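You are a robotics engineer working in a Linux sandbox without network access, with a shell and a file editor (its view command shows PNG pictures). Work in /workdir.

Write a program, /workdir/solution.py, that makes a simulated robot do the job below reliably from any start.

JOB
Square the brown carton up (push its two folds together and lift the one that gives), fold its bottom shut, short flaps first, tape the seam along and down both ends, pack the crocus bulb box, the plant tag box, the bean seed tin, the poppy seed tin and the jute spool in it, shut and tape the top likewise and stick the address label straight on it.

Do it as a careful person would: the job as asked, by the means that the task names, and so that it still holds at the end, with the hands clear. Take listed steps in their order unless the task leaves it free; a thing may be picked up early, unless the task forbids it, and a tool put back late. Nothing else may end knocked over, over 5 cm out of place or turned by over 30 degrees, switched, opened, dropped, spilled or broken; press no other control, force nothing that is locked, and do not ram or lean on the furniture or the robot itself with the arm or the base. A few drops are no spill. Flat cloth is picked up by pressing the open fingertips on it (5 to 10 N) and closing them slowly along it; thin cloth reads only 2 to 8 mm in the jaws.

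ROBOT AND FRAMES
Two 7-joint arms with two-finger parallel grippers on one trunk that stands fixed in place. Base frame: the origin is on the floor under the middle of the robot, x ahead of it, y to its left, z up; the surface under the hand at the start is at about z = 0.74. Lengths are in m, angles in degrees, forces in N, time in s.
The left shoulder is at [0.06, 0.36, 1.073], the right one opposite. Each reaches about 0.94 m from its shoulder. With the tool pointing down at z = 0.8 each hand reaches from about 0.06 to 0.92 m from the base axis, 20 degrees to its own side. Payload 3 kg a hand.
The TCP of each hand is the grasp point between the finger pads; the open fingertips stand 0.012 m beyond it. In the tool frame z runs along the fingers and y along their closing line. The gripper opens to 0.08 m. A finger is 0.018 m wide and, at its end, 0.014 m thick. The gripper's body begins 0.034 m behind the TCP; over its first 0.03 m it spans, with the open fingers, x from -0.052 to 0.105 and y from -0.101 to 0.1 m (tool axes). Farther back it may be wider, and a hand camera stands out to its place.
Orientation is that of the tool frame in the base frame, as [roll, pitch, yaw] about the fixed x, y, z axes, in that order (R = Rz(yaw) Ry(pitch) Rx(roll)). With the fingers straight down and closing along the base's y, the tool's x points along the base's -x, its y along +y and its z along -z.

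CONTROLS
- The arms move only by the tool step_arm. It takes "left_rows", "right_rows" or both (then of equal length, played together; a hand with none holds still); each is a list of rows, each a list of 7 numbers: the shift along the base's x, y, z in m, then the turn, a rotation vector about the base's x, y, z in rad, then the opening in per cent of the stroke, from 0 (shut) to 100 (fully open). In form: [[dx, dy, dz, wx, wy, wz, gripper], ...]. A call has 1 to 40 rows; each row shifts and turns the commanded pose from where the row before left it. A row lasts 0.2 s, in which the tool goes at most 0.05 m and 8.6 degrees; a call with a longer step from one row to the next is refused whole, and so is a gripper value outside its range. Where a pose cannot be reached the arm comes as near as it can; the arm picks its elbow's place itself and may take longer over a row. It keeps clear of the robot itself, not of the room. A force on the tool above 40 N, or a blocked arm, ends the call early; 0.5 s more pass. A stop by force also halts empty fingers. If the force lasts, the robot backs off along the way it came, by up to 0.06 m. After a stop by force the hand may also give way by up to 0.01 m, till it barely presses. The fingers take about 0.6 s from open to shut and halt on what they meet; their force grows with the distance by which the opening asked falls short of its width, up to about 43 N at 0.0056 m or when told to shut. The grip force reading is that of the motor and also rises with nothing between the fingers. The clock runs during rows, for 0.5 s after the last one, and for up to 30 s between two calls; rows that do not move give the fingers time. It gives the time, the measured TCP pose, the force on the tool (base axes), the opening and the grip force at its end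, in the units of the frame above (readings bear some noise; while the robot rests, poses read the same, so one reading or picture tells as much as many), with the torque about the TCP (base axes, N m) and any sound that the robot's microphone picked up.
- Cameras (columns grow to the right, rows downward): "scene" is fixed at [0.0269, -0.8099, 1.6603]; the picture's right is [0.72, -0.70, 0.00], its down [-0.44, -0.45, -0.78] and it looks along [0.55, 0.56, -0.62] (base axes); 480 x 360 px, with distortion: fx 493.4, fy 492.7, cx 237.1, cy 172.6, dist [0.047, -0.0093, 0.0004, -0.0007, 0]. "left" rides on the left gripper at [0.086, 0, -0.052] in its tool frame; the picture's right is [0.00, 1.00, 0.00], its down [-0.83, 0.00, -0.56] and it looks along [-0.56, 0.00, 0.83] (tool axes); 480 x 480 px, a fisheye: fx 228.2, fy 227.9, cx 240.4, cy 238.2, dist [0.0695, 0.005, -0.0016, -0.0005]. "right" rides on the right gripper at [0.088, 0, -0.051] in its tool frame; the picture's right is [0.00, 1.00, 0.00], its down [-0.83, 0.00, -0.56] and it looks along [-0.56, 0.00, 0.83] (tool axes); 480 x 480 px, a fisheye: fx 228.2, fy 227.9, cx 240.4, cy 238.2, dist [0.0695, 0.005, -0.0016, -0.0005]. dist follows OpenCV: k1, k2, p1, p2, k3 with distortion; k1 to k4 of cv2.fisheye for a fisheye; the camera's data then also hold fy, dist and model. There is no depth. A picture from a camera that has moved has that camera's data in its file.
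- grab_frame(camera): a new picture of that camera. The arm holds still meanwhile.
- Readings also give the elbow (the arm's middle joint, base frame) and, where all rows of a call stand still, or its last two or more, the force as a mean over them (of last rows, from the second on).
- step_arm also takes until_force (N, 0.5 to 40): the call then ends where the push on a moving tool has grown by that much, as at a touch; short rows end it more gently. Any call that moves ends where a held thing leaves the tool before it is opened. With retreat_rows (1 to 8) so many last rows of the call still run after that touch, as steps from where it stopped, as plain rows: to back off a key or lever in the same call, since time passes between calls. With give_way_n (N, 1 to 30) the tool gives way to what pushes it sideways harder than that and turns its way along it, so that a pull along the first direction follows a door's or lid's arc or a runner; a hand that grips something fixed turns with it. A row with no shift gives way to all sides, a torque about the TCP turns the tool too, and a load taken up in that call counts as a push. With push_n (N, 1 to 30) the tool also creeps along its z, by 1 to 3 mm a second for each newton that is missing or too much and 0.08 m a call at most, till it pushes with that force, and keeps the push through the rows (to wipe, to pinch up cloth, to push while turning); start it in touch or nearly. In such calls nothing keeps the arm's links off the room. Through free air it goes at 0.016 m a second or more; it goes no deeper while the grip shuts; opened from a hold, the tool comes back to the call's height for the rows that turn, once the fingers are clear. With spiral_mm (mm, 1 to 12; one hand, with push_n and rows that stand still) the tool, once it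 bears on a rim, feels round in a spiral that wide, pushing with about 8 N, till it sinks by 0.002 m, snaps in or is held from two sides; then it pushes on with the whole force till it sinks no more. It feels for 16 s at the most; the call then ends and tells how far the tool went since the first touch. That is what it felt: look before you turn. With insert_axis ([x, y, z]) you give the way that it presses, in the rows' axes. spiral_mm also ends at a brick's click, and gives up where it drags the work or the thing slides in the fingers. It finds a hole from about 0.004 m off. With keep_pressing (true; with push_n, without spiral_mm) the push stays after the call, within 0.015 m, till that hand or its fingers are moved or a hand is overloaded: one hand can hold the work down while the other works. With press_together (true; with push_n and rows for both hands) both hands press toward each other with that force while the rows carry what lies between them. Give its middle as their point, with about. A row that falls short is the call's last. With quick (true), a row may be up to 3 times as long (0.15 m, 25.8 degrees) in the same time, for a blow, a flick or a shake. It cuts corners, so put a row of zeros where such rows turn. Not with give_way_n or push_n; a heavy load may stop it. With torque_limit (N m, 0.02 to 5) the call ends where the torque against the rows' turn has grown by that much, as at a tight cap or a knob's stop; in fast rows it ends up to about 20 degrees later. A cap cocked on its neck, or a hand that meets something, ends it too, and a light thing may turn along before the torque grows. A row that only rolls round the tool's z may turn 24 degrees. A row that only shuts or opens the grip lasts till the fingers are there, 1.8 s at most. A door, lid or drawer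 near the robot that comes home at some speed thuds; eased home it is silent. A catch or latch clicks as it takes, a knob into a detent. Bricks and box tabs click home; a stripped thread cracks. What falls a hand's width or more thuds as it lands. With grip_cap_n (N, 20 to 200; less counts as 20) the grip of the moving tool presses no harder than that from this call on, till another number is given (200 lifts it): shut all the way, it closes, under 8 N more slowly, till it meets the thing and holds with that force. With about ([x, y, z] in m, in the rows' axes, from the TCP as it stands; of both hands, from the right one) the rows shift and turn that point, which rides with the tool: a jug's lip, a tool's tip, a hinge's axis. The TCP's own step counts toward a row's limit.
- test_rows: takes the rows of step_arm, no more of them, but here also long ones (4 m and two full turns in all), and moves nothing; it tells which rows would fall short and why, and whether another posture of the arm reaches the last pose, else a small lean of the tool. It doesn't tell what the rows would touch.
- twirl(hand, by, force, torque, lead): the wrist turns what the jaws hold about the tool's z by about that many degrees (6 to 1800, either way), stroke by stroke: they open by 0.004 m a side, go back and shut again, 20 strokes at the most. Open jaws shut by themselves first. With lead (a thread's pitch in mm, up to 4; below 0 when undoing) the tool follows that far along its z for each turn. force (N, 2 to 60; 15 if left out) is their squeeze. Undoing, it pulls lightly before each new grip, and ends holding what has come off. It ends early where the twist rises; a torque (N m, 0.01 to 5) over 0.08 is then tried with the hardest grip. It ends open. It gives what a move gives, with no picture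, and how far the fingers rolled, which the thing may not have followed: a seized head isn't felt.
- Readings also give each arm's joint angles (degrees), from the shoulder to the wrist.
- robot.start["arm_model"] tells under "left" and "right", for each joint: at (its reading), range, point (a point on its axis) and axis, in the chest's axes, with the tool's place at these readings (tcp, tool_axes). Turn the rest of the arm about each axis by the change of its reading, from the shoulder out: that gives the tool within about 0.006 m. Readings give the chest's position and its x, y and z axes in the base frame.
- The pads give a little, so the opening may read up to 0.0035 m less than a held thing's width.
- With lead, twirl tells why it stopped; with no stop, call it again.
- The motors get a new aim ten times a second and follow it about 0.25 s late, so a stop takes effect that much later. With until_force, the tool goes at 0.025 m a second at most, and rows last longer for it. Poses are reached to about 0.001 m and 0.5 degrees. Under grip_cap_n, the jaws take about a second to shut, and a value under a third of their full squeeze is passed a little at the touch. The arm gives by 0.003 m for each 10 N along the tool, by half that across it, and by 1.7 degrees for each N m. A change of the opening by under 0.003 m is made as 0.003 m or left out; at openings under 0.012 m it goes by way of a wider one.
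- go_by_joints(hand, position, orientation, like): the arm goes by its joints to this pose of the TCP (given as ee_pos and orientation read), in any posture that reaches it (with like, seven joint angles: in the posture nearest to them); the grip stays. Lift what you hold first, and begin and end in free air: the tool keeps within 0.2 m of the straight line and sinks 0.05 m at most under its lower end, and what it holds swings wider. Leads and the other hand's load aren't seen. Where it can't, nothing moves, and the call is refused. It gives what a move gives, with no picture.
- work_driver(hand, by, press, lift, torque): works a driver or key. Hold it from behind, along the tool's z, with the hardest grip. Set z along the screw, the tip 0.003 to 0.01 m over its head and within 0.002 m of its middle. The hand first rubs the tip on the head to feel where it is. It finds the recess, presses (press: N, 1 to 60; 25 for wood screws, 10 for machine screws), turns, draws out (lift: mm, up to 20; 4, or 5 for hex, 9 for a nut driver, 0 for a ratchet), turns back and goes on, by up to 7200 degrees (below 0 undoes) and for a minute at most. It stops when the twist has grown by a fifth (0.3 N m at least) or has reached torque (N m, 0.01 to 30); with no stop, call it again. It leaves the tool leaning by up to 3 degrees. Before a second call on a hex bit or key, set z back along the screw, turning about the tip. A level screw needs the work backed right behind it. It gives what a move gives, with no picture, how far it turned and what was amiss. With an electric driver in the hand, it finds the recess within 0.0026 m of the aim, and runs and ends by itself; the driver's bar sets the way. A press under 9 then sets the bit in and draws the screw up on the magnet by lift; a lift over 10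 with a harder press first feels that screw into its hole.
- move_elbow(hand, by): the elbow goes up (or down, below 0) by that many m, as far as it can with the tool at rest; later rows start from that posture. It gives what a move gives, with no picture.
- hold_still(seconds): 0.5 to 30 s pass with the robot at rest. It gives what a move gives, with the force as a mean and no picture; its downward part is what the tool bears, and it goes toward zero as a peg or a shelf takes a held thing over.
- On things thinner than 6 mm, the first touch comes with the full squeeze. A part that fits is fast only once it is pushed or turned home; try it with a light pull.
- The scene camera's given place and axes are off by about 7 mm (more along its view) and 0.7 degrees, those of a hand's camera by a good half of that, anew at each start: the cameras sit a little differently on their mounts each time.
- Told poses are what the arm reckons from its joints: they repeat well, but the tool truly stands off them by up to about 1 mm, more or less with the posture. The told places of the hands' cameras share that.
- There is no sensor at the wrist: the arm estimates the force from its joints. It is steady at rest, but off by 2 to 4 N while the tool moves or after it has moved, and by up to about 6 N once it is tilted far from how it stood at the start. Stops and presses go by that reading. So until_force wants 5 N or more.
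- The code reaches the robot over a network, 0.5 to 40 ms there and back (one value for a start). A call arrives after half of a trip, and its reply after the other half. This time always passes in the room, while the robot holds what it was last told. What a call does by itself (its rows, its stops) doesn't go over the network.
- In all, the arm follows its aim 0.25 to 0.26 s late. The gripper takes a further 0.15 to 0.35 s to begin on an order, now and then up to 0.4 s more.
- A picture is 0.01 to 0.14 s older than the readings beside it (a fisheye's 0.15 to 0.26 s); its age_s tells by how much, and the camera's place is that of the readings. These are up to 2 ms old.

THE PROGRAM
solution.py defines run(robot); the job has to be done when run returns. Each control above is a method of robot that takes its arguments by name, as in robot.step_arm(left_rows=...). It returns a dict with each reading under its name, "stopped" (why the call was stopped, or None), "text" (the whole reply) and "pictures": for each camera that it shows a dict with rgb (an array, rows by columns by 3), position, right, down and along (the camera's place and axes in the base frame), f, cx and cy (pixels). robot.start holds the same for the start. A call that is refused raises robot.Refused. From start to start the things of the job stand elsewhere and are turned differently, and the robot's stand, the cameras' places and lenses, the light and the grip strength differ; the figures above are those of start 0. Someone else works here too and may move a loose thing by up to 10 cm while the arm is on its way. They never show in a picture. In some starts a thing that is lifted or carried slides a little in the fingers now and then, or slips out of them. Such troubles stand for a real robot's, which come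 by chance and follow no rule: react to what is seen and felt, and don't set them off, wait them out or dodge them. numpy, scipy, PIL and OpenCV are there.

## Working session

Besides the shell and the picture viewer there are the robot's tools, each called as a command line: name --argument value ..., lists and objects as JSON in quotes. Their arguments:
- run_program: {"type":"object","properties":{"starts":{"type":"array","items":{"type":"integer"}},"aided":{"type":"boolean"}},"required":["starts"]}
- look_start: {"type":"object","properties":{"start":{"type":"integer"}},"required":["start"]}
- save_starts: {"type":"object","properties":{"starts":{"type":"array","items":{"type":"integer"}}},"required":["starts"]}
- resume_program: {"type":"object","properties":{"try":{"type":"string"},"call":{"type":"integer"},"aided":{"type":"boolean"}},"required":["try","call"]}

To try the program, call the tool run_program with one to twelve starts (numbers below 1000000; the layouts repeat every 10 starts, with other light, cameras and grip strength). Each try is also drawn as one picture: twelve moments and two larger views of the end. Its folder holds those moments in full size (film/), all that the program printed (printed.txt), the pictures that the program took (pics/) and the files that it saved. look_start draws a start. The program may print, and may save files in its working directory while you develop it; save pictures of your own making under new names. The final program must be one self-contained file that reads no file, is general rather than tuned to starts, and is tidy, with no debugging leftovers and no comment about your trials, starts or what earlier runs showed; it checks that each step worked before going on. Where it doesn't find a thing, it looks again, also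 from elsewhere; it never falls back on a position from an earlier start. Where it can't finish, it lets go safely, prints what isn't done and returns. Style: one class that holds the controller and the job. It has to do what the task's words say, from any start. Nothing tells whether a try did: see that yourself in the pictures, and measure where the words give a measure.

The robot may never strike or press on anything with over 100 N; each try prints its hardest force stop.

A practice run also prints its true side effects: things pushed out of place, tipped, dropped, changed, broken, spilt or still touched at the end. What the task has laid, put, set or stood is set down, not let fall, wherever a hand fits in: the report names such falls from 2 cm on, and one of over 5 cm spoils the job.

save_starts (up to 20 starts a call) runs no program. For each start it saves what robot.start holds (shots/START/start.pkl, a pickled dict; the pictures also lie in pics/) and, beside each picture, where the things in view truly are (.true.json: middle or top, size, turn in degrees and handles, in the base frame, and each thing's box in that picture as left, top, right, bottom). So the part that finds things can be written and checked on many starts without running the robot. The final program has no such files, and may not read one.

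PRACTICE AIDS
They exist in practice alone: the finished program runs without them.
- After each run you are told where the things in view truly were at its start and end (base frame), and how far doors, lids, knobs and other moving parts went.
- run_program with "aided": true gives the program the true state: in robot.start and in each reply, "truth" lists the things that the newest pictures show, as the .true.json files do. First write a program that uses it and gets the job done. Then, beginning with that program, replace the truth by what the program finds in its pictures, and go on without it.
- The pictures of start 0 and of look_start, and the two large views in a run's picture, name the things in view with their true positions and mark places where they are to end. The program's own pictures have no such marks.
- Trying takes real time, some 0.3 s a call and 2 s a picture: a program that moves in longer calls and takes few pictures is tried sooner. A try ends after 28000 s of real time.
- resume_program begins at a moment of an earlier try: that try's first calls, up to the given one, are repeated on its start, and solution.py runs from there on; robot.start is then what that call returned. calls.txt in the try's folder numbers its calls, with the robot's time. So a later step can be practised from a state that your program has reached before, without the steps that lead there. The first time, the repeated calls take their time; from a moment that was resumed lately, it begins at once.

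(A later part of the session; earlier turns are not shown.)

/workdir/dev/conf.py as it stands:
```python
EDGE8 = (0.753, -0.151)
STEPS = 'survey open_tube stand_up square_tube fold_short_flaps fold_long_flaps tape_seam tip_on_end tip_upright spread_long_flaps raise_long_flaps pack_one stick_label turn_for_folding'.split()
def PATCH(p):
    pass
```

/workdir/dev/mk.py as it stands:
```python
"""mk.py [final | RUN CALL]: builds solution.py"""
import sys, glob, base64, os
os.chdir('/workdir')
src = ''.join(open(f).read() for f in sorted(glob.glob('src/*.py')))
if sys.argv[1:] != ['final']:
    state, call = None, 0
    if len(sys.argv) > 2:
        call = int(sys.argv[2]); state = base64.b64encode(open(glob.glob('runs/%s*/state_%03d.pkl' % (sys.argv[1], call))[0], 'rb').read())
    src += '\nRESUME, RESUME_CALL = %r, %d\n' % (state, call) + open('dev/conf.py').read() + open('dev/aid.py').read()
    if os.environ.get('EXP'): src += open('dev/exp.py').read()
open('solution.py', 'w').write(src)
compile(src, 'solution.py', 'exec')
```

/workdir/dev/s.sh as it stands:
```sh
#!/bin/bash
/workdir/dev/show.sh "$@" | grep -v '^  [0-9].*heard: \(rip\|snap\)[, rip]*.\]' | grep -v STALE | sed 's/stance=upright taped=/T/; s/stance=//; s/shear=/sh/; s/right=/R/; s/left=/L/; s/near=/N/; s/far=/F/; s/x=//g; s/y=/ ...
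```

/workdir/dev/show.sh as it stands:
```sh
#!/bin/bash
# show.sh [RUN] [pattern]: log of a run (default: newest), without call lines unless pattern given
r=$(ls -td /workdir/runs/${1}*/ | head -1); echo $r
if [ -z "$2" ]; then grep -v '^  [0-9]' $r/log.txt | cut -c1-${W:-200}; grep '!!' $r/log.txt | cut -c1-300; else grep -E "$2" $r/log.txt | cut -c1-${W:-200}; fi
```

resume_program --try "067_start6" --call 203 --aided true

```text
start 6: the program ran to its end; ended at 470 s after 12 calls; force stops 0; side effects: none; picture: runs/068_start6/film.png
truly, at the start (base frame, m): brown carton middle [0.626, -0.173, 0.742], turned -84.0 degrees; crocus bulb box middle [0.869, -0.008, 0.76], turned -49.0 degrees; brown carton inside top [0.582, -0.178, 0.818], turned -84.0 degrees; plant tag box middle [0.745, 0.189, 0.752], turned 18.0 degrees; bean seed tin middle [0.597, 0.163, 0.756], turned 68.0 degrees; poppy seed tin middle [0.841, 0.138, 0.754], turned 164.0 degrees; jute spool middle [0.836, -0.171, 0.76], turned 46.0 degrees; address label middle [0.922, -0.396, 0.815], turned -90.0 degrees; brown carton back bottom flap middle [0.554, -0.332, 0.751], turned to 0.0 degrees (shut 90.0, open 0.0); brown carton front bottom flap middle [0.538, -0.183, 0.742], turned to 0.0 degrees (shut 90.0, open 0.0); brown carton left bottom flap middle [0.538, -0.147, 0.748], turned to 0.0 degrees (shut 90.0, open 0.0); brown carton back wall middle [0.642, -0.322, 0.751], turned to 178.0 degrees (shut 90.0, open 0.0); brown carton left top flap middle [0.707, -0.129, 0.748], turned to 0.0 degrees (shut 90.0, open 0.0); brown carton left wall middle [0.622, -0.138, 0.748], turned to 2.0 degrees (shut 90.0, open 0.0); brown carton right wall middle [0.646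, -0.357, 0.744], turned to 2.0 degrees (shut 90.0, open 0.0); brown carton front top flap middle [0.714, -0.163, 0.742], turned to 0.0 degrees (shut 90.0, open 0.0)
truly, at the end (base frame, m): brown carton middle [0.617, -0.213, 0.792], turned 162.0 degrees; crocus bulb box middle [0.869, -0.008, 0.76], turned -49.0 degrees; brown carton inside top [0.641, -0.139, 0.748], turned 162.0 degrees; plant tag box middle [0.745, 0.193, 0.752], turned 19.0 degrees; bean seed tin middle [0.597, 0.163, 0.756], turned 68.0 degrees; poppy seed tin middle [0.841, 0.138, 0.754], turned 164.0 degrees; jute spool middle [0.836, -0.171, 0.76], turned 46.0 degrees; address label middle [0.922, -0.396, 0.815], turned -90.0 degrees; brown carton back top flap middle [0.669, -0.031, 0.859], turned to -65.6 degrees (shut 90.0, open 0.0); brown carton left top flap middle [0.745, -0.172, 0.877], turned to 0.0 degrees (shut 90.0, open 0.0); brown carton right top flap middle [0.532, -0.105, 0.877], turned to 0.7 degrees (shut 90.0, open 0.0); brown carton back wall middle [0.659, -0.065, 0.792], turned to 92.1 degrees (shut 90.0, open 0.0); brown carton left wall middle [0.745, -0.172, 0.792], turned to 87.9 degrees (shut 90.0, open 0.0); brown carton front top flap middle [0.607, -0.246, 0.859], turned to -65.8 degrees (shut 90.0, open 0.0); brown carton back bottom flap middle [0.647, -0.101, 0.742], turned to 90.3 degrees (shut 90.0, open 0.0); brown carton right wall middle [0.531, -0.105, 0.792], turned to 87.9 degrees (shut 90.0, open 0.0)
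truly, parts that move: brown carton back bottom flap turns from 90 (shut) to 0 (open) degrees: 0 at the start, 0 to 90.3 on the way, 90.3 at the end; brown carton front bottom flap turns from 90 (shut) to 0 (open) degrees: 0 at the start, 0 to 90.2 on the way, 90.2 at the end; brown carton left bottom flap turns from 90 (shut) to 0 (open) degrees: 0 at the start, 0 to 90.8 on the way, 90.8 at the end; brown carton back wall turns from 90 (shut) to 0 (open) degrees: 178 at the start, 92.1 to 178 on the way, 92.1 at the end; brown carton left top flap turns from 90 (shut) to 0 (open) degrees: 0 at the start, 0 to 0 on the way, 0 at the end; brown carton left wall turns from 90 (shut) to 0 (open) degrees: 2 at the start, 2 to 87.9 on the way, 87.9 at the end; brown carton right wall turns from 90 (shut) to 0 (open) degrees: 2 at the start, 2 to 87.9 on the way, 87.9 at the end; brown carton front top flap turns from 90 (shut) to 0 (open) degrees: 0 at the start, -65.8 to 0 on the way, -65.8 at the end
a move ended early (out of reach)
```

```bash
cd /workdir; dev/s.sh
```

```text
/workdir/runs/068_start6/
STEP pack_one call 203
PRINT a move ended early (out of reach)
MISHAP [('pack_one', 957), ('move_good', 937), ('hop', 383), ('travel', 364)]
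EXC   File "solution.py", line 1034, in recover
    self.withdraw(hand)
    ~~~~~~~~~~~~~^^^^^^
  File "solution.py", line 408, in withdraw
    self.move(drawn_back(self.here(hand), 0.04), speed=0.012)
    ~~~~~~~~~^^^^^^^^^^^^^^^^^^^^^^^^^^^^^^^^^^^^^^^^^^^^^^^^
  File "solution.py", line 316, in move
    raise RuntimeError(f"a move ended early ({stopped or 'out of reach'})")
RuntimeError: a move ended early (out of reach)

END 215
  204 move_good:937 t465 l [683,226,1298] F[-2,-1,2] w80.0 j[40,62,-122,42,91,133,119] | r [738,-44,1057] F[-2,2,0] w79.8 j[0,34,32,81,-16,57,-154] !! ['left hand out of 
  212 withdraw:408 t470 l [682,227,1300] F[-2,-1,1] w80.0 j[40,62,-121,41,91,133,119] !! ['left hand out of reach, approached as far as the arm can: row 1 (row 1: joint 7
```

```bash
cd /workdir; python3 dev/mk.py
```

```text
(no output)
```

run_program --starts '[0,1]' --aided true

```text
start 0: the program ran to its end; ended at 822 s after 381 calls; force stops 0; side effects: none; picture: runs/069_start0/film.png
truly, at the start (base frame, m): brown carton middle [0.654, -0.068, 0.742], turned -94.0 degrees; crocus bulb box middle [0.714, 0.325, 0.76], turned -13.0 degrees; brown carton inside top [0.61, -0.065, 0.818], turned -94.0 degrees; plant tag box middle [0.835, 0.181, 0.752], turned -32.0 degrees; bean seed tin middle [0.621, 0.165, 0.756], turned -88.0 degrees; poppy seed tin middle [0.894, 0.074, 0.754], turned -84.0 degrees; jute spool middle [0.742, 0.123, 0.76], turned 45.0 degrees; address label middle [0.91, -0.312, 0.815], turned -73.0 degrees; brown carton back bottom flap middle [0.554, -0.211, 0.751], turned to 0.0 degrees (shut 90.0, open 0.0); brown carton back wall middle [0.643, -0.218, 0.751], turned to 178.0 degrees (shut 90.0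, open 0.0); brown carton right bottom flap middle [0.555, -0.246, 0.744], turned to -0.0 degrees (shut 90.0, open 0.0); brown carton right wall middle [0.64, -0.253, 0.744], turned to 2.0 degrees (shut 90.0, open 0.0); brown carton front bottom flap middle [0.565, -0.062, 0.742], turned to 0.0 degrees (shut 90.0, open 0.0); brown carton left bottom flap middle [0.572, -0.027, 0.748], turned to 0.0 degrees (shut 90.0, open 0.0); brown carton back top flap middle [0.731, -0.224, 0.751], turned to 0.0 degrees (shut 90.0, open 0.0); brown carton left wall middle [0.657, -0.033, 0.748], turned to 2.0 degrees (shut 90.0, open 0.0)
truly, at the end (base frame, m): brown carton middle [0.579, -0.19, 0.792], turned 141.0 degrees; crocus bulb box middle [0.647, -0.104, 0.763], turned -127.0 degrees; plant tag box middle [0.577, -0.092, 0.777], turned 143.0 degrees; poppy seed tin middle [0.674, -0.166, 0.761], turned -45.0 degrees; jute spool middle [0.653, -0.099, 0.803], turned -81.0 degrees; address label middle [0.91, -0.312, 0.815], turned -73.0 degrees; green tape gun middle [0.729, -0.526, 0.769], turned 24.0 degrees; brown carton back top flap middle [0.693, -0.04, 0.859], turned to -65.3 degrees (shut 90.0, open 0.0); brown carton front top flap middle [0.557, -0.217, 0.859], turned to -65.8 degrees (shut 90.0, open 0.0); brown carton left top flap middle [0.682, -0.176, 0.841], turned to 87.9 degrees (shut 90.0, open 0.0); brown carton right top flap middle [0.567, -0.081, 0.85], turned to 73.6 degrees (shut 90.0, open 0.0); brown carton left wall middle [0.712, -0.199, 0.792], turned to 88.2 degrees (shut 90.0, open 0.0); brown carton back wall middle [0.671, -0.067, 0.792], turned to 91.8 degrees (shut 90.0, open 0.0); brown carton right wall middle [0.538, -0.059,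 0.792], turned to 88.2 degrees (shut 90.0, open 0.0); label feeder middle [0.935, -0.305, 0.777], turned -73.0 degrees; brown carton left bottom flap middle [0.682, -0.176, 0.745], turned to 89.7 degrees (shut 90.0, open 0.0)
truly, parts that move: brown carton back bottom flap turns from 90 (shut) to 0 (open) degrees: 0 at the start, -62.1 to 90.4 on the way, 90 at the end; brown carton back wall turns from 90 (shut) to 0 (open) degrees: 178 at the start, 46.5 to 178 on the way, 91.8 at the end; brown carton right bottom flap turns from 90 (shut) to 0 (open) degrees: -0 at the start, -0 to 144.6 on the way, 89.7 at the end; brown carton right wall turns from 90 (shut) to 0 (open) degrees: 2 at the start, 2 to 133.5 on the way, 88.2 at the end; brown carton front bottom flap turns from 90 (shut) to 0 (open) degrees: 0 at the start, -61.7 to 90.4 on the way, 90 at the end; brown carton left bottom flap turns from 90 (shut) to 0 (open) degrees: 0 at the start, 0 to 153.3 on the way, 89.7 at the end; brown carton back top flap turns from 90 (shut) to 0 (open) degrees: 0 at the start, -71.1 to 10.9 on the way, -65.3 at the end; brown carton left wall turns from 90 (shut) to 0 (open) degrees: 2 at the start, 2 to 133.5 on the way, 88.2 at the end
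tape 2 6 0 1 58
croc left left 0
plan left near 1
bean left right 0
jute left left 0
popp left None 5
popp left far 0
the poppy seed tin is not in the fingers
popp left far 0
a move ended early (out of reach)
a move ended early (out of reach)
a move ended early (out of reach)

start 1: the program ran to its end; ended at 1641 s after 658 calls; force stops 0; side effects: none; picture: runs/069_start1/film.png
truly, at the start (base frame, m): brown carton middle [0.661, -0.138, 0.742], turned -93.0 degrees; crocus bulb box middle [0.569, 0.177, 0.76], turned 48.0 degrees; brown carton inside top [0.616, -0.136, 0.818], turned -93.0 degrees; plant tag box middle [0.695, 0.247, 0.752], turned 155.0 degrees; bean seed tin middle [0.57, 0.3, 0.756], turned 150.0 degrees; poppy seed tin middle [0.88, -0.035, 0.754], turned 147.0 degrees; jute spool middle [0.861, 0.175, 0.76], turned 18.0 degrees; address label middle [0.94, -0.28, 0.815], turned -90.0 degrees; brown carton back bottom flap middle [0.564, -0.284, 0.751], turned to 0.0 degrees (shut 90.0, open 0.0); brown carton back wall middle [0.653, -0.288, 0.751], turned to 178.0 degrees (shut 90.0, open 0.0); brown carton front bottom flap middle [0.572, -0.134, 0.742], turned to 0.0 degrees (shut 90.0, open 0.0); brown carton left bottom flap middle [0.577, -0.099, 0.748], turned to 0.0 degrees (shut 90.0, open 0.0); brown carton back top flap middle [0.742, -0.292, 0.751], turned to 0.0 degrees (shut 90.0, open 0.0); brown carton left wall middle [0.662, -0.103, 0.748], turned to 2.0 degrees (shut 90.0, open 0.0); brown carton front top flap middle [0.749, -0.143, 0.742], turned to 0.0 degrees (shut 90.0, open 0.0); brown carton left top flap middle [0.747, -0.107, 0.748], turned to 0.0 degrees (shut 90.0, open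 0.0)
truly, at the end (base frame, m): brown carton middle [0.622, -0.214, 0.792], turned 164.0 degrees; jute spool middle [0.655, -0.092, 0.803], turned -91.0 degrees; address label middle [0.94, -0.28, 0.815], turned -90.0 degrees; brown carton front top flap middle [0.629, -0.191, 0.874], turned to 37.1 degrees (shut 90.0, open 0.0); brown carton back top flap middle [0.653, -0.087, 0.873], turned to 37.8 degrees (shut 90.0, open 0.0); brown carton left top flap middle [0.711, -0.161, 0.84], turned to 88.8 degrees (shut 90.0, open 0.0); brown carton right top flap middle [0.57, -0.117, 0.837], turned to 92.5 degrees (shut 90.0, open 0.0); brown carton back wall middle [0.659, -0.064, 0.792], turned to 92.4 degrees (shut 90.0, open 0.0); brown carton left wall middle [0.748, -0.17, 0.792], turned to 87.6 degrees (shut 90.0, open 0.0); brown carton right wall middle [0.533, -0.108, 0.792], turned to 87.6 degrees (shut 90.0, open 0.0); green tape gun middle [0.735, -0.483, 0.769], turned 5.0 degrees; label feeder middle [0.966, -0.28, 0.777], turned -90.0 degrees
truly, parts that move: brown carton back bottom flap turns from 90 (shut) to 0 (open) degrees: 0 at the start, -61.8 to 90.4 on the way, 90 at the end; brown carton back wall turns from 90 (shut) to 0 (open) degrees: 178 at the start, 46.5 to 178 on the way, 92.4 at the end; brown carton front bottom flap turns from 90 (shut) to 0 (open) degrees: 0 at the start, -61.6 to 90.4 on the way, 90 at the end; brown carton left bottom flap turns from 90 (shut) to 0 (open) degrees: 0 at the start, 0 to 153.7 on the way, 89.7 at the end; brown carton back top flap turns from 90 (shut) to 0 (open) degrees: 0 at the start, -80 to 90.4 on the way, 37.8 at the end; brown carton left wall turns from 90 (shut) to 0 (open) degrees: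 2 at the start, 2 to 133.5 on the way, 87.6 at the end; brown carton front top flap turns from 90 (shut) to 0 (open) degrees: 0 at the start, -74 to 90.3 on the way, 37.1 at the end; brown carton left top flap turns from 90 (shut) to 0 (open) degrees: 0 at the start, 0 to 146.3 on the way, 88.8 at the end
tape 2 7 1 1 48
croc left left 0
plan left near 0
bean left right 0
jute left left 1
popp right None 5
popp right far 1
a move ended early (out of reach)
```

```bash
cd /workdir; for r in 069 070; do dev/s.sh $r | sed 's/ res 0.00[0-2][0-9]//; s/ j\[[^]]*\]//g' | grep -v '^  *\(gun\|label\)' ; done
```

```text
/workdir/runs/069_start1/
STEP survey call 0
SURVEY 0.6564 -0.2131 -92.8 sh2.0 lying taped=False R0.0 F0.0 L0.0 N0.0 edge 0.515 
STEP open_tube call 6
SEE 0.6456 -0.1700 -85.6 sh2.0 lying taped=False R0.1 F0.0 L0.0 N0.0  off 0.6 -0.0 -0.6
SEE 0.6513 -0.2455 -85.3 sh57.3 lying taped=False R0.1 F-0.0 L0.1 N0.0  off 0.3 -6.7 0.3
STEP stand_up call 24
SEE 0.6370 -0.1638 -82.8 sh56.2 TFalse R0.1 F-0.0 L-1.4 N0.0  off -3.0 -3.8 2.5
STEP square_tube call 34
SEE 0.6391 -0.1400 -38.0 sh89.2 TFalse R-34.1 F-0.0 L-34.2 N0.0  off -0.9 -0.0 -0.0
STEP fold_short_flaps call 54
   laid [[4.2, -1.5, 5.7], [-8.7, 3.7, 13.6]]
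SEE 0.6380 -0.1389 -37.6 sh88.6 TFalse R-34.1 F87.8 L-34.1 N93.4  off -1.1 1.1 0.4
STEP raise_long_flaps call 66
SEE 0.6401 -0.1400 -16.1 sh88.0 TFalse R-1.6 F87.7 L-1.9 N93.3  off 0.1 -0.0 -0.1
STEP fold_long_flaps call 80
SEE 0.6403 -0.1395 -16.0 sh87.8 TFalse R53.1 F88.7 L53.1 N93.3  off 0.1 0.5 0.1
STEP tape_seam call 89
SEE gun 0.6938 -0.5035 5.0 was 0.6938 -0.5035 5.0
PRINT tape 2 7 1 1 48
SEE 0.6414 -0.1393 -15.6 sh87.8 TFalse R90.3 F90.3 L90.3 N93.3  off 1.1 0.2 0.4
STEP tip_on_end call 126
SEE 0.6456 -0.1435 -16.4 sh92.2 on end taped=True R1.0 F0.0 L1.2 N0.7 res 0.0063  off 0.1 -3.5 -0.4
STEP tip_upright call 139
SEE 0.6409 -0.1394 -17.1 sh92.2 TTrue R1.3 F0.0 L1.3 N0.7  off 0.9 0.6 -1.1
STEP spread_long_flaps call 151
SEE 0.6393 -0.1401 -17.3 sh92.2 TTrue R-66.2 F0.0 L-65.2 N0.7  off -1.6 -0.7 -0.1
STEP pack_one call 158
SEE crocus bulb box 0.5690 0.1770 48.0 was 0.5690 0.1770 48.0
PRINT croc left left 0
SEE 0.6392 -0.1410 -17.3 sh92.2 TTrue R-66.1 F0.0 L-65.1 N0.7  off -0.1 -0.9 0.0
STEP pack_one call 172
SEE plant tag box 0.6950 0.2470 155.0 was 0.6950 0.2470 155.0
PRINT plan left near 0
SEE 0.6392 -0.1409 -17.3 sh92.2 TTrue R-66.2 F0.0 L-65.1 N0.7  off 0.0 0.0 0.0
STEP pack_one call 186
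SEE bean seed tin 0.5700 0.3000 150.0 was 0.5700 0.3000 150.0
PRINT bean left right 0
SEE 0.6413 -0.1329 -17.3 sh92.2 TTrue R-65.1 F0.0 L-65.0 N0.7  off 2.1 8.1 -0.0
STEP pack_one call 200
SEE jute spool 0.8610 0.1750 18.0 was 0.8610 0.1750 18.0
PRINT jute left left 1
SEE 0.6413 -0.1329 -17.3 sh92.2 TTrue R-65.1 F0.0 L-65.0 N0.7  off 0.0 0.0 0.0
STEP pack_one call 214
SEE 0.6392 -0.2930 -17.8 sh92.2 TTrue R-65.1 F0.7 L-64.9 N1.2  off -0.8 -3.0 -1.8
STEP pack_one call 224
SEE poppy seed tin 0.8800 -0.0350 147.0 was 0.8800 -0.0350 147.0
PRINT popp right None 5
SEE 0.6353 -0.2981 -17.8 sh92.2 TTrue R-65.1 F0.7 L-65.2 N1.2  off -3.9 -5.1 0.0
STEP pack_one call 238
SEE poppy seed tin 0.7450 0.0700 146.0 was 0.7450 0.0700 147.0
PRINT popp right far 1
SEE 0.6353 -0.2981 -17.8 sh92.2 TTrue R-66.2 F0.7 L-65.2 N1.2  off 0.0 0.0 -0.0
STEP turn_for_folding call 252
SEE 0.6429 -0.1370 -40.0 sh92.2 TTrue R-66.1 F1.1 L-65.1 N1.3  off 2.9 3.0 -2.0
STEP fold_short_flaps call 262
PRINT a move ended early (out of reach)
MISHAP [('fold_short_flaps', 650)]
SEE 0.6457 -0.1364 -39.8 sh92.2 TTrue R-66.0 F40.9 L-65.0 N40.4  off 2.8 0.6 0.2
STEP fold_short_flaps call 282
   laid [[2.9, -1.1, 4.2], [-0.7, 1.7, 2.7]]
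SEE 0.6431 -0.1346 -39.7 sh92.2 TTrue R-66.0 F85.7 L-65.0 N72.7  off -2.6 1.8 0.1
STEP fold_short_flaps call 292
   laid [[8.5, -3.9, 3.6], [-8.6, 5.7, 8.8]]
SEE 0.6444 -0.1357 -39.2 sh92.2 TTrue R-66.0 F88.8 L-65.0 N92.8  off 1.3 -1.1 0.5
STEP raise_long_flaps call 302
SEE 0.6404 -0.1403 -15.7 sh92.2 TTrue R-11.8 F88.7 L-11.9 N92.7  off 0.4 -0.3 0.3
STEP fold_long_flaps call 316
SEE 0.6404 -0.1402 -15.6 sh92.2 TTrue R36.9 F88.8 L37.6 N92.7  off 0.0 0.1 0.1
STEP fold_long_flaps call 325
SEE 0.6404 -0.1402 -15.6 sh92.2 TTrue R37.1 F88.8 L37.8 N92.7  off -0.0 -0.0 -0.0
STEP fold_long_flaps call 334
SEE 0.6405 -0.1402 -15.5 sh92.2 TTrue R37.1 F88.8 L37.8 N92.7  off 0.1 0.0 0.1
STEP fold_long_flaps call 343
SEE 0.6405 -0.1402 -15.5 sh92.2 TTrue R37.1 F88.8 L37.8 N92.7  off 0.0 0.0 0.0
STEP fold_long_flaps call 352
SEE 0.6404 -0.1402 -15.6 sh92.2 TTrue R37.1 F88.8 L37.8 N92.7  off -0.1 -0.0 -0.1
STEP fold_long_flaps call 361
SEE 0.6404 -0.1402 -15.6 sh92.2 TTrue R37.1 F88.8 L37.8 N92.6  off -0.0 0.0 -0.0
STEP fold_long_flaps call 370
SEE 0.6404 -0.1402 -15.6 sh92.2 TTrue R37.1 F88.8 L37.8 N92.6  off 0.0 0.0 0.0
STEP fold_long_flaps call 379
SEE 0.6404 -0.1402 -15.6 sh92.2 TTrue R37.1 F88.8 L37.8 N92.6  off 0.0 0.0 0.0
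STEP fold_long_flaps call 388
SEE 0.6404 -0.1401 -15.6 sh92.2 TTrue R37.1 F88.8 L37.8 N92.6  off -0.0 0.1 0.0
STEP fold_long_flaps call 397
SEE 0.6406 -0.1401 -15.6 sh92.2 TTrue R37.1 F88.8 L37.8 N92.6  off 0.3 -0.0 -0.0
STEP fold_long_flaps call 406
SEE 0.6405 -0.1401 -15.5 sh92.2 TTrue R37.1 F88.8 L37.8 N92.6  off -0.1 0.0 0.1
STEP fold_long_flaps call 415
SEE 0.6406 -0.1402 -15.6 sh92.3 TTrue R37.1 F88.8 L37.8 N92.6  off 0.1 -0.1 -0.1
STEP fold_long_flaps call 424
SEE 0.6408 -0.1402 -15.6 sh92.3 TTrue R37.1 F88.8 L37.8 N92.6  off 0.1 0.0 0.0
STEP fold_long_flaps call 433
SEE 0.6410 -0.1401 -15.6 sh92.3 TTrue R37.1 F88.8 L37.8 N92.6  off 0.3 0.1 -0.0
STEP fold_long_flaps call 442
SEE 0.6410 -0.1401 -15.6 sh92.3 TTrue R37.1 F88.8 L37.8 N92.6  off 0.0 0.0 0.0
STEP fold_long_flaps call 451
SEE 0.6410 -0.1401 -15.6 sh92.3 TTrue R37.1 F88.8 L37.8 N92.6  off 0.0 0.0 0.0
STEP fold_long_flaps call 460
SEE 0.6410 -0.1401 -15.6 sh92.3 TTrue R37.1 F88.8 L37.8 N92.6  off 0.0 0.0 0.0
STEP fold_long_flaps call 469
SEE 0.6410 -0.1401 -15.6 sh92.3 TTrue R37.1 F88.8 L37.8 N92.6  off 0.0 0.0 0.0
STEP fold_long_flaps call 478
SEE 0.6410 -0.1401 -15.6 sh92.3 TTrue R37.1 F88.8 L37.8 N92.6  off 0.0 0.0 0.0
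STEP fold_long_flaps call 487
SEE 0.6409 -0.1400 -15.6 sh92.3 TTrue R37.1 F88.8 L37.8 N92.6  off -0.1 0.1 0.0
STEP fold_long_flaps call 496
SEE 0.6409 -0.1400 -15.6 sh92.3 TTrue R37.1 F88.8 L37.8 N92.6  off 0.0 0.0 0.0
STEP fold_long_flaps call 505
SEE 0.6410 -0.1396 -15.8 sh92.3 TTrue R37.1 F88.8 L37.8 N92.6  off 0.1 0.4 -0.3
STEP fold_long_flaps call 514
SEE 0.6409 -0.1395 -15.9 sh92.3 TTrue R37.1 F88.8 L37.8 N92.6  off -0.1 0.1 -0.0
STEP fold_long_flaps call 523
SEE 0.6406 -0.1395 -15.8 sh92.3 TTrue R37.1 F88.8 L37.8 N92.6  off -0.3 0.0 0.0
STEP fold_long_flaps call 532
SEE 0.6405 -0.1395 -15.9 sh92.3 TTrue R37.1 F88.8 L37.8 N92.6  off -0.1 -0.0 -0.1
STEP fold_long_flaps call 541
SEE 0.6405 -0.1395 -15.9 sh92.3 TTrue R37.1 F88.8 L37.8 N92.6  off 0.0 0.0 0.0
STEP fold_long_flaps call 550
SEE 0.6405 -0.1395 -15.9 sh92.3 TTrue R37.1 F88.8 L37.8 N92.6  off 0.0 0.0 0.0
STEP fold_long_flaps call 559
SEE 0.6403 -0.1395 -15.9 sh92.4 TTrue R37.1 F88.8 L37.8 N92.6  off -0.2 0.0 -0.0
STEP fold_long_flaps call 568
SEE 0.6404 -0.1395 -15.9 sh92.4 TTrue R37.1 F88.8 L37.8 N92.5  off 0.1 0.0 0.1
STEP fold_long_flaps call 577
SEE 0.6404 -0.1393 -16.1 sh92.4 TTrue R37.1 F88.8 L37.8 N92.5  off 0.0 0.1 -0.3
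STEP fold_long_flaps call 586
SEE 0.6404 -0.1391 -16.2 sh92.4 TTrue R37.1 F88.8 L37.8 N92.5  off 0.0 0.2 -0.1
STEP fold_long_flaps call 595
SEE 0.6405 -0.1391 -16.1 sh92.4 TTrue R37.1 F88.8 L37.8 N92.5  off 0.1 0.0 0.1
STEP fold_long_flaps call 604
SEE 0.6406 -0.1391 -16.2 sh92.4 TTrue R37.1 F88.8 L37.8 N92.5  off 0.1 -0.0 -0.1
STEP fold_long_flaps call 613
SEE 0.6404 -0.1391 -16.2 sh92.4 TTrue R37.1 F88.8 L37.8 N92.5  off -0.2 -0.0 -0.0
STEP fold_long_flaps call 622
SEE 0.6404 -0.1390 -16.2 sh92.4 TTrue R37.1 F88.8 L37.8 N92.5  off 0.0 0.1 -0.0
STEP fold_long_flaps call 631
SEE 0.6405 -0.1390 -16.1 sh92.4 TTrue R37.1 F88.8 L37.8 N92.5  off 0.1 0.0 0.1
STEP fold_long_flaps call 640
SEE 0.6406 -0.1390 -16.2 sh92.4 TTrue R37.1 F88.8 L37.8 N92.5  off 0.1 -0.0 -0.1
STEP fold_long_flaps call 649
SEE 0.6406 -0.1390 -16.2 sh92.4 TTrue R37.1 F88.8 L37.8 N92.5  off 0.0 0.0 0.0
END 658
  265 fold_short_flaps:650 t611 l [598,-97,872] F[0,1,3] w0.0 | r [687,-176,865] F[2,-4,4] w0.0 !! ['left hand out o
  286 fold_short_flaps:651 t638 l [587,-86,837] F[3,-1,4] w0.0 | r [707,-187,828] F[-1,2,3] w0.0 !! ["stopped in row 
ls: cannot access '/workdir/runs/070*/': No such file or directory
grep: /log.txt: No such file or directory
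grep: /log.txt: No such file or directory
```

```bash
cd /workdir
W=330 dev/show.sh 069_start1 '^  (26[3-5]|28[3-6]) ' | grep -v slack; W=330 dev/show.sh 069_start0 'out of reach' | cut -c1-330; dev/s.sh 069_start0 | sed 's/ res 0.00[0-2][0-9]//; s/ j\[[^]]*\]//g' | sed -n '/tape_seam/,$p' | grep -v '^STEP pack\|^  [0-9]' | head -50; dev/show.sh 069_start0 FEEL
```

```text
/workdir/runs/069_start1/
  263 fold_short_flaps:648 t606 l [536,-48,1005] F[2,0,0] w0.0 j[17,19,26,106,-10,57,10] | r [750,-226,1005] F[0,0,-1] w0.0 j[1,32,13,84,-7,65,-127] 
  264 fold_short_flaps:649 t608 l [536,-48,910] F[0,2,1] w0.0 j[19,27,24,110,-14,47,12] | r [750,-225,910] F[0,-1,1] w0.0 j[1,38,12,89,-9,55,-126] 
  265 fold_short_flaps:650 t611 l [598,-97,872] F[0,1,3] w0.0 j[22,38,20,101,-24,32,18] | r [687,-176,865] F[2,-4,4] w0.0 j[-14,42,34,96,-15,56,-119] !! ['left hand out of reach, approached as far as the arm can: row 12 (row 12: the arm would meet the other arm; short by 0.008 m and 1.0 degrees)']
  283 fold_short_flaps:648 t632 l [573,-74,1004] F[3,0,0] w0.0 j[14,24,29,102,-15,50,12] | r [718,-197,1004] F[0,-2,-2] w0.0 j[-18,35,39,86,-16,71,-120] 
  284 fold_short_flaps:649 t633 l [573,-75,912] F[0,1,2] w0.0 j[17,31,25,105,-20,40,16] | r [719,-197,912] F[1,-2,0] w0.0 j[-16,41,36,90,-19,61,-119] 
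  285 fold_short_flaps:650 t636 l [594,-90,842] F[3,-3,3] w0.0 j[21,43,22,96,-23,40,17] | r [699,-181,837] F[-3,1,3] w0.0 j[-19,47,39,96,-30,52,-111] 
  286 fold_short_flaps:651 t638 l [587,-86,837] F[3,-1,4] w0.0 j[21,42,22,98,-23,39,17] | r [707,-187,828] F[-1,2,3] w0.0 j[-18,49,38,94,-32,52,-111] !! ["stopped in row 8 (left hand): the force on the tool changed by as much as was asked; the commanded pose now lies on the row's line, as far along as the tool got"]
/workdir/runs/069_start0/
  282 fold_short_flaps:650 t632 l [594,-104,870] F[-2,3,4] w0.0 j[27,38,15,101,-18,30,15] | r [683,-182,865] F[4,-4,4] w0.0 j[-18,43,38,97,-19,56,-117] !! ['left hand out of reach, approached as far as the arm can: row 12 (row 12: the arm would meet the other arm; short by 0.006 m and 1.0 degrees)']
PRINT a move ended early (out of reach)
  342 fold_short_flaps:650 t777 l [579,-89,849] F[2,1,1] w0.0 j[10,43,34,101,-38,38,26] | r [677,-171,844] F[-1,-1,2] w0.0 j[-17,43,38,100,-25,51,-112] !! ['left hand out of reach, approached as far as the arm can: row 6 (row 6: the arm would meet the other arm; short by 0.005 m and 1.0 degrees)']
PRINT a move ended early (out of reach)
  362 fold_short_flaps:650 t801 l [576,-96,852] F[0,1,2] w0.0 j[11,43,34,101,-38,38,31] | r [672,-171,849] F[0,-2,3] w0.0 j[-24,47,46,100,-31,55,-112] !! ['left hand out of reach, approached as far as the arm can: row 5 (row 5: the arm would meet the other arm; short by 0.003 m and 1.0 degrees)']
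PRINT a move ended early (out of reach)
STEP tape_seam call 91
SEE gun 0.6985 -0.5588 24.0 was 0.6985 -0.5588 24.0
PRINT tape 2 6 0 1 58
SEE 0.6488 -0.1388 -11.0 sh88.1 TFalse R90.4 F90.8 L90.3 N93.1  off 8.8 2.0 4.7
STEP tip_on_end call 131
SEE 0.6456 -0.1429 -16.2 sh91.9 on end taped=True R0.8 F0.0 L-0.7 N0.4 res 0.0055  off 0.1 -2.9 -0.2
STEP tip_upright call 144
SEE 0.6418 -0.1400 -16.7 sh91.8 TTrue R1.3 F0.0 L1.3 N0.4  off 1.8 0.0 -0.7
STEP spread_long_flaps call 156
SEE 0.6400 -0.1404 -16.9 sh91.8 TTrue R-66.1 F0.0 L-65.6 N0.4  off -1.9 -0.4 -0.2
SEE crocus bulb box 0.7140 0.3250 -13.0 was 0.7140 0.3250 -13.0
PRINT croc left left 0
SEE 0.6400 -0.1405 -16.9 sh91.8 TTrue R-66.1 F0.0 L-65.6 N0.4  off -0.0 -0.1 0.0
SEE plant tag box 0.8350 0.1810 -32.0 was 0.8350 0.1810 -32.0
PRINT plan left near 1
SEE 0.6400 -0.1405 -16.9 sh91.8 TTrue R-66.1 F0.0 L-65.6 N0.4  off 0.0 0.0 0.0
SEE bean seed tin 0.6210 0.1650 -88.0 was 0.6210 0.1650 -88.0
PRINT bean left right 0
SEE 0.6430 -0.1322 -16.7 sh91.8 TTrue R-65.5 F0.0 L-65.3 N0.4  off 3.0 8.2 0.1
SEE jute spool 0.7420 0.1230 45.0 was 0.7420 0.1230 45.0
PRINT jute left left 0
SEE 0.6430 -0.1322 -16.7 sh91.8 TTrue R-65.5 F0.0 L-65.3 N0.4  off 0.0 0.0 0.0
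SEE poppy seed tin 0.8940 0.0740 -84.0 was 0.8940 0.0740 -84.0
PRINT popp left None 5
SEE 0.6430 -0.1322 -16.7 sh91.8 TTrue R-65.5 F0.0 L-65.3 N0.4  off 0.0 0.0 0.0
SEE poppy seed tin 0.7450 0.1500 -84.0 was 0.7450 0.1500 -84.0
PRINT popp left far 0
PRINT the poppy seed tin is not in the fingers
MISHAP [('pack_one', 957), ('move_good', 946)]
SEE 0.6430 -0.1322 -16.7 sh91.8 TTrue R-65.5 F0.0 L-65.3 N0.4  off 0.0 0.0 0.0
   MOVED poppy seed tin 0.059
  gun 0.6985 -0.5598 24.0 tilt 0 [0.729, -0.526, 0.769]
  good 0.7070 0.1050 -79.0
SEE poppy seed tin 0.7070 0.1050 -79.0 was 0.7070 0.1050 -79.0
PRINT popp left far 0
SEE 0.6430 -0.1322 -16.7 sh91.8 TTrue R-66.1 F0.0 L-65.6 N0.4  off 0.0 0.0 -0.0
STEP turn_for_folding call 269
SEE 0.6384 -0.1425 -39.7 sh91.8 TTrue R-66.0 F0.1 L-65.5 N0.5  off -1.6 -2.5 -1.7
STEP fold_short_flaps call 279
PRINT a move ended early (out of reach)
MISHAP [('fold_short_flaps', 650)]
SEE 0.6415 -0.1410 -40.1 sh91.8 TTrue R-66.0 F40.8 L-65.5 N41.7  off 3.1 1.5 -0.4
  gun 0.6985 -0.5598 24.0 tilt 0 [0.729, -0.526, 0.769]
STEP fold_short_flaps call 299
   laid [[5.2, 0.4, 3.8], [-1.1, 0.4, 3.7]]
SEE 0.6389 -0.1388 -40.0 sh91.8 TTrue R-65.9 F83.8 L-65.4 N72.8  off -2.6 2.1 0.2
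STEP fold_short_flaps call 309
   laid [[2.6, 0.3, 2.6], [-2.2, 1.5, 2.0]]
SEE 0.6348 -0.1357 -39.8 sh91.8 TTrue R-65.9 F87.5 L-65.4 N73.1  off -4.1 3.1 0.1
STEP fold_short_flaps call 319
/workdir/runs/069_start0/
  0 FEEL  [126.4   0.5 -61.4] give [ 7.9 -1.4] F [ 8.7 -3.5] tq -0.91 FL [-1.  14.4] []
  0 FEEL  [124.2   0.9   0.4] give [5.8 0.4] F [ 7.  -1.1] tq -0.70 FL [-0.1 14.4] ['heard: rip, rip']
  0 FEEL  [115.8   2.2  10. ] give [4.4 3. ] F [8.3 2.2] tq -0.71 FL [ 0.4 14.7] []
  0 FEEL  [44.3  2.2 11.4] give [2.4 3.4] F [4.2 6.1] tq -0.38 FL [ 0.6 14.7] ['heard: rip']
  0 FEEL  [-104.4    1.7   11.7] give [3.2 6.7] F [5.3 5.4] tq -1.01 FL [-3.1 19.1] ['heard: rip, rip, rip, rip, rip']
  0 FEEL  [-119.6    4.7    0.9] give [-0.  10.9] F [-11.1  15.6] tq -1.25 FL [ 2.  18.1] []
  0 FEEL  [-113.8    2.1  -57.8] give [0.8 0.2] F [ 3.8 -2.8] tq 0.29 FL [ 4.4 17.4] []
  0 FEEL  [-116.4    2.2  -58.6] give [ 1.2 -0.6] F [ 3.9 -4.2] tq 0.14 FL [ 3.7 18. ] []
  0 FEEL  [-116.2    3.1  -58.9] give [ 1.4 -0.9] F [ 3.5 -3.5] tq 0.11 FL [ 3.6 18.4] []
  0 FEEL  [-120.     3.4  -58.5] give [-2.4 -0.5] F [-1.1 -0.1] tq 0.46 FL [ 4.3 17.9] ['heard: snap']
```

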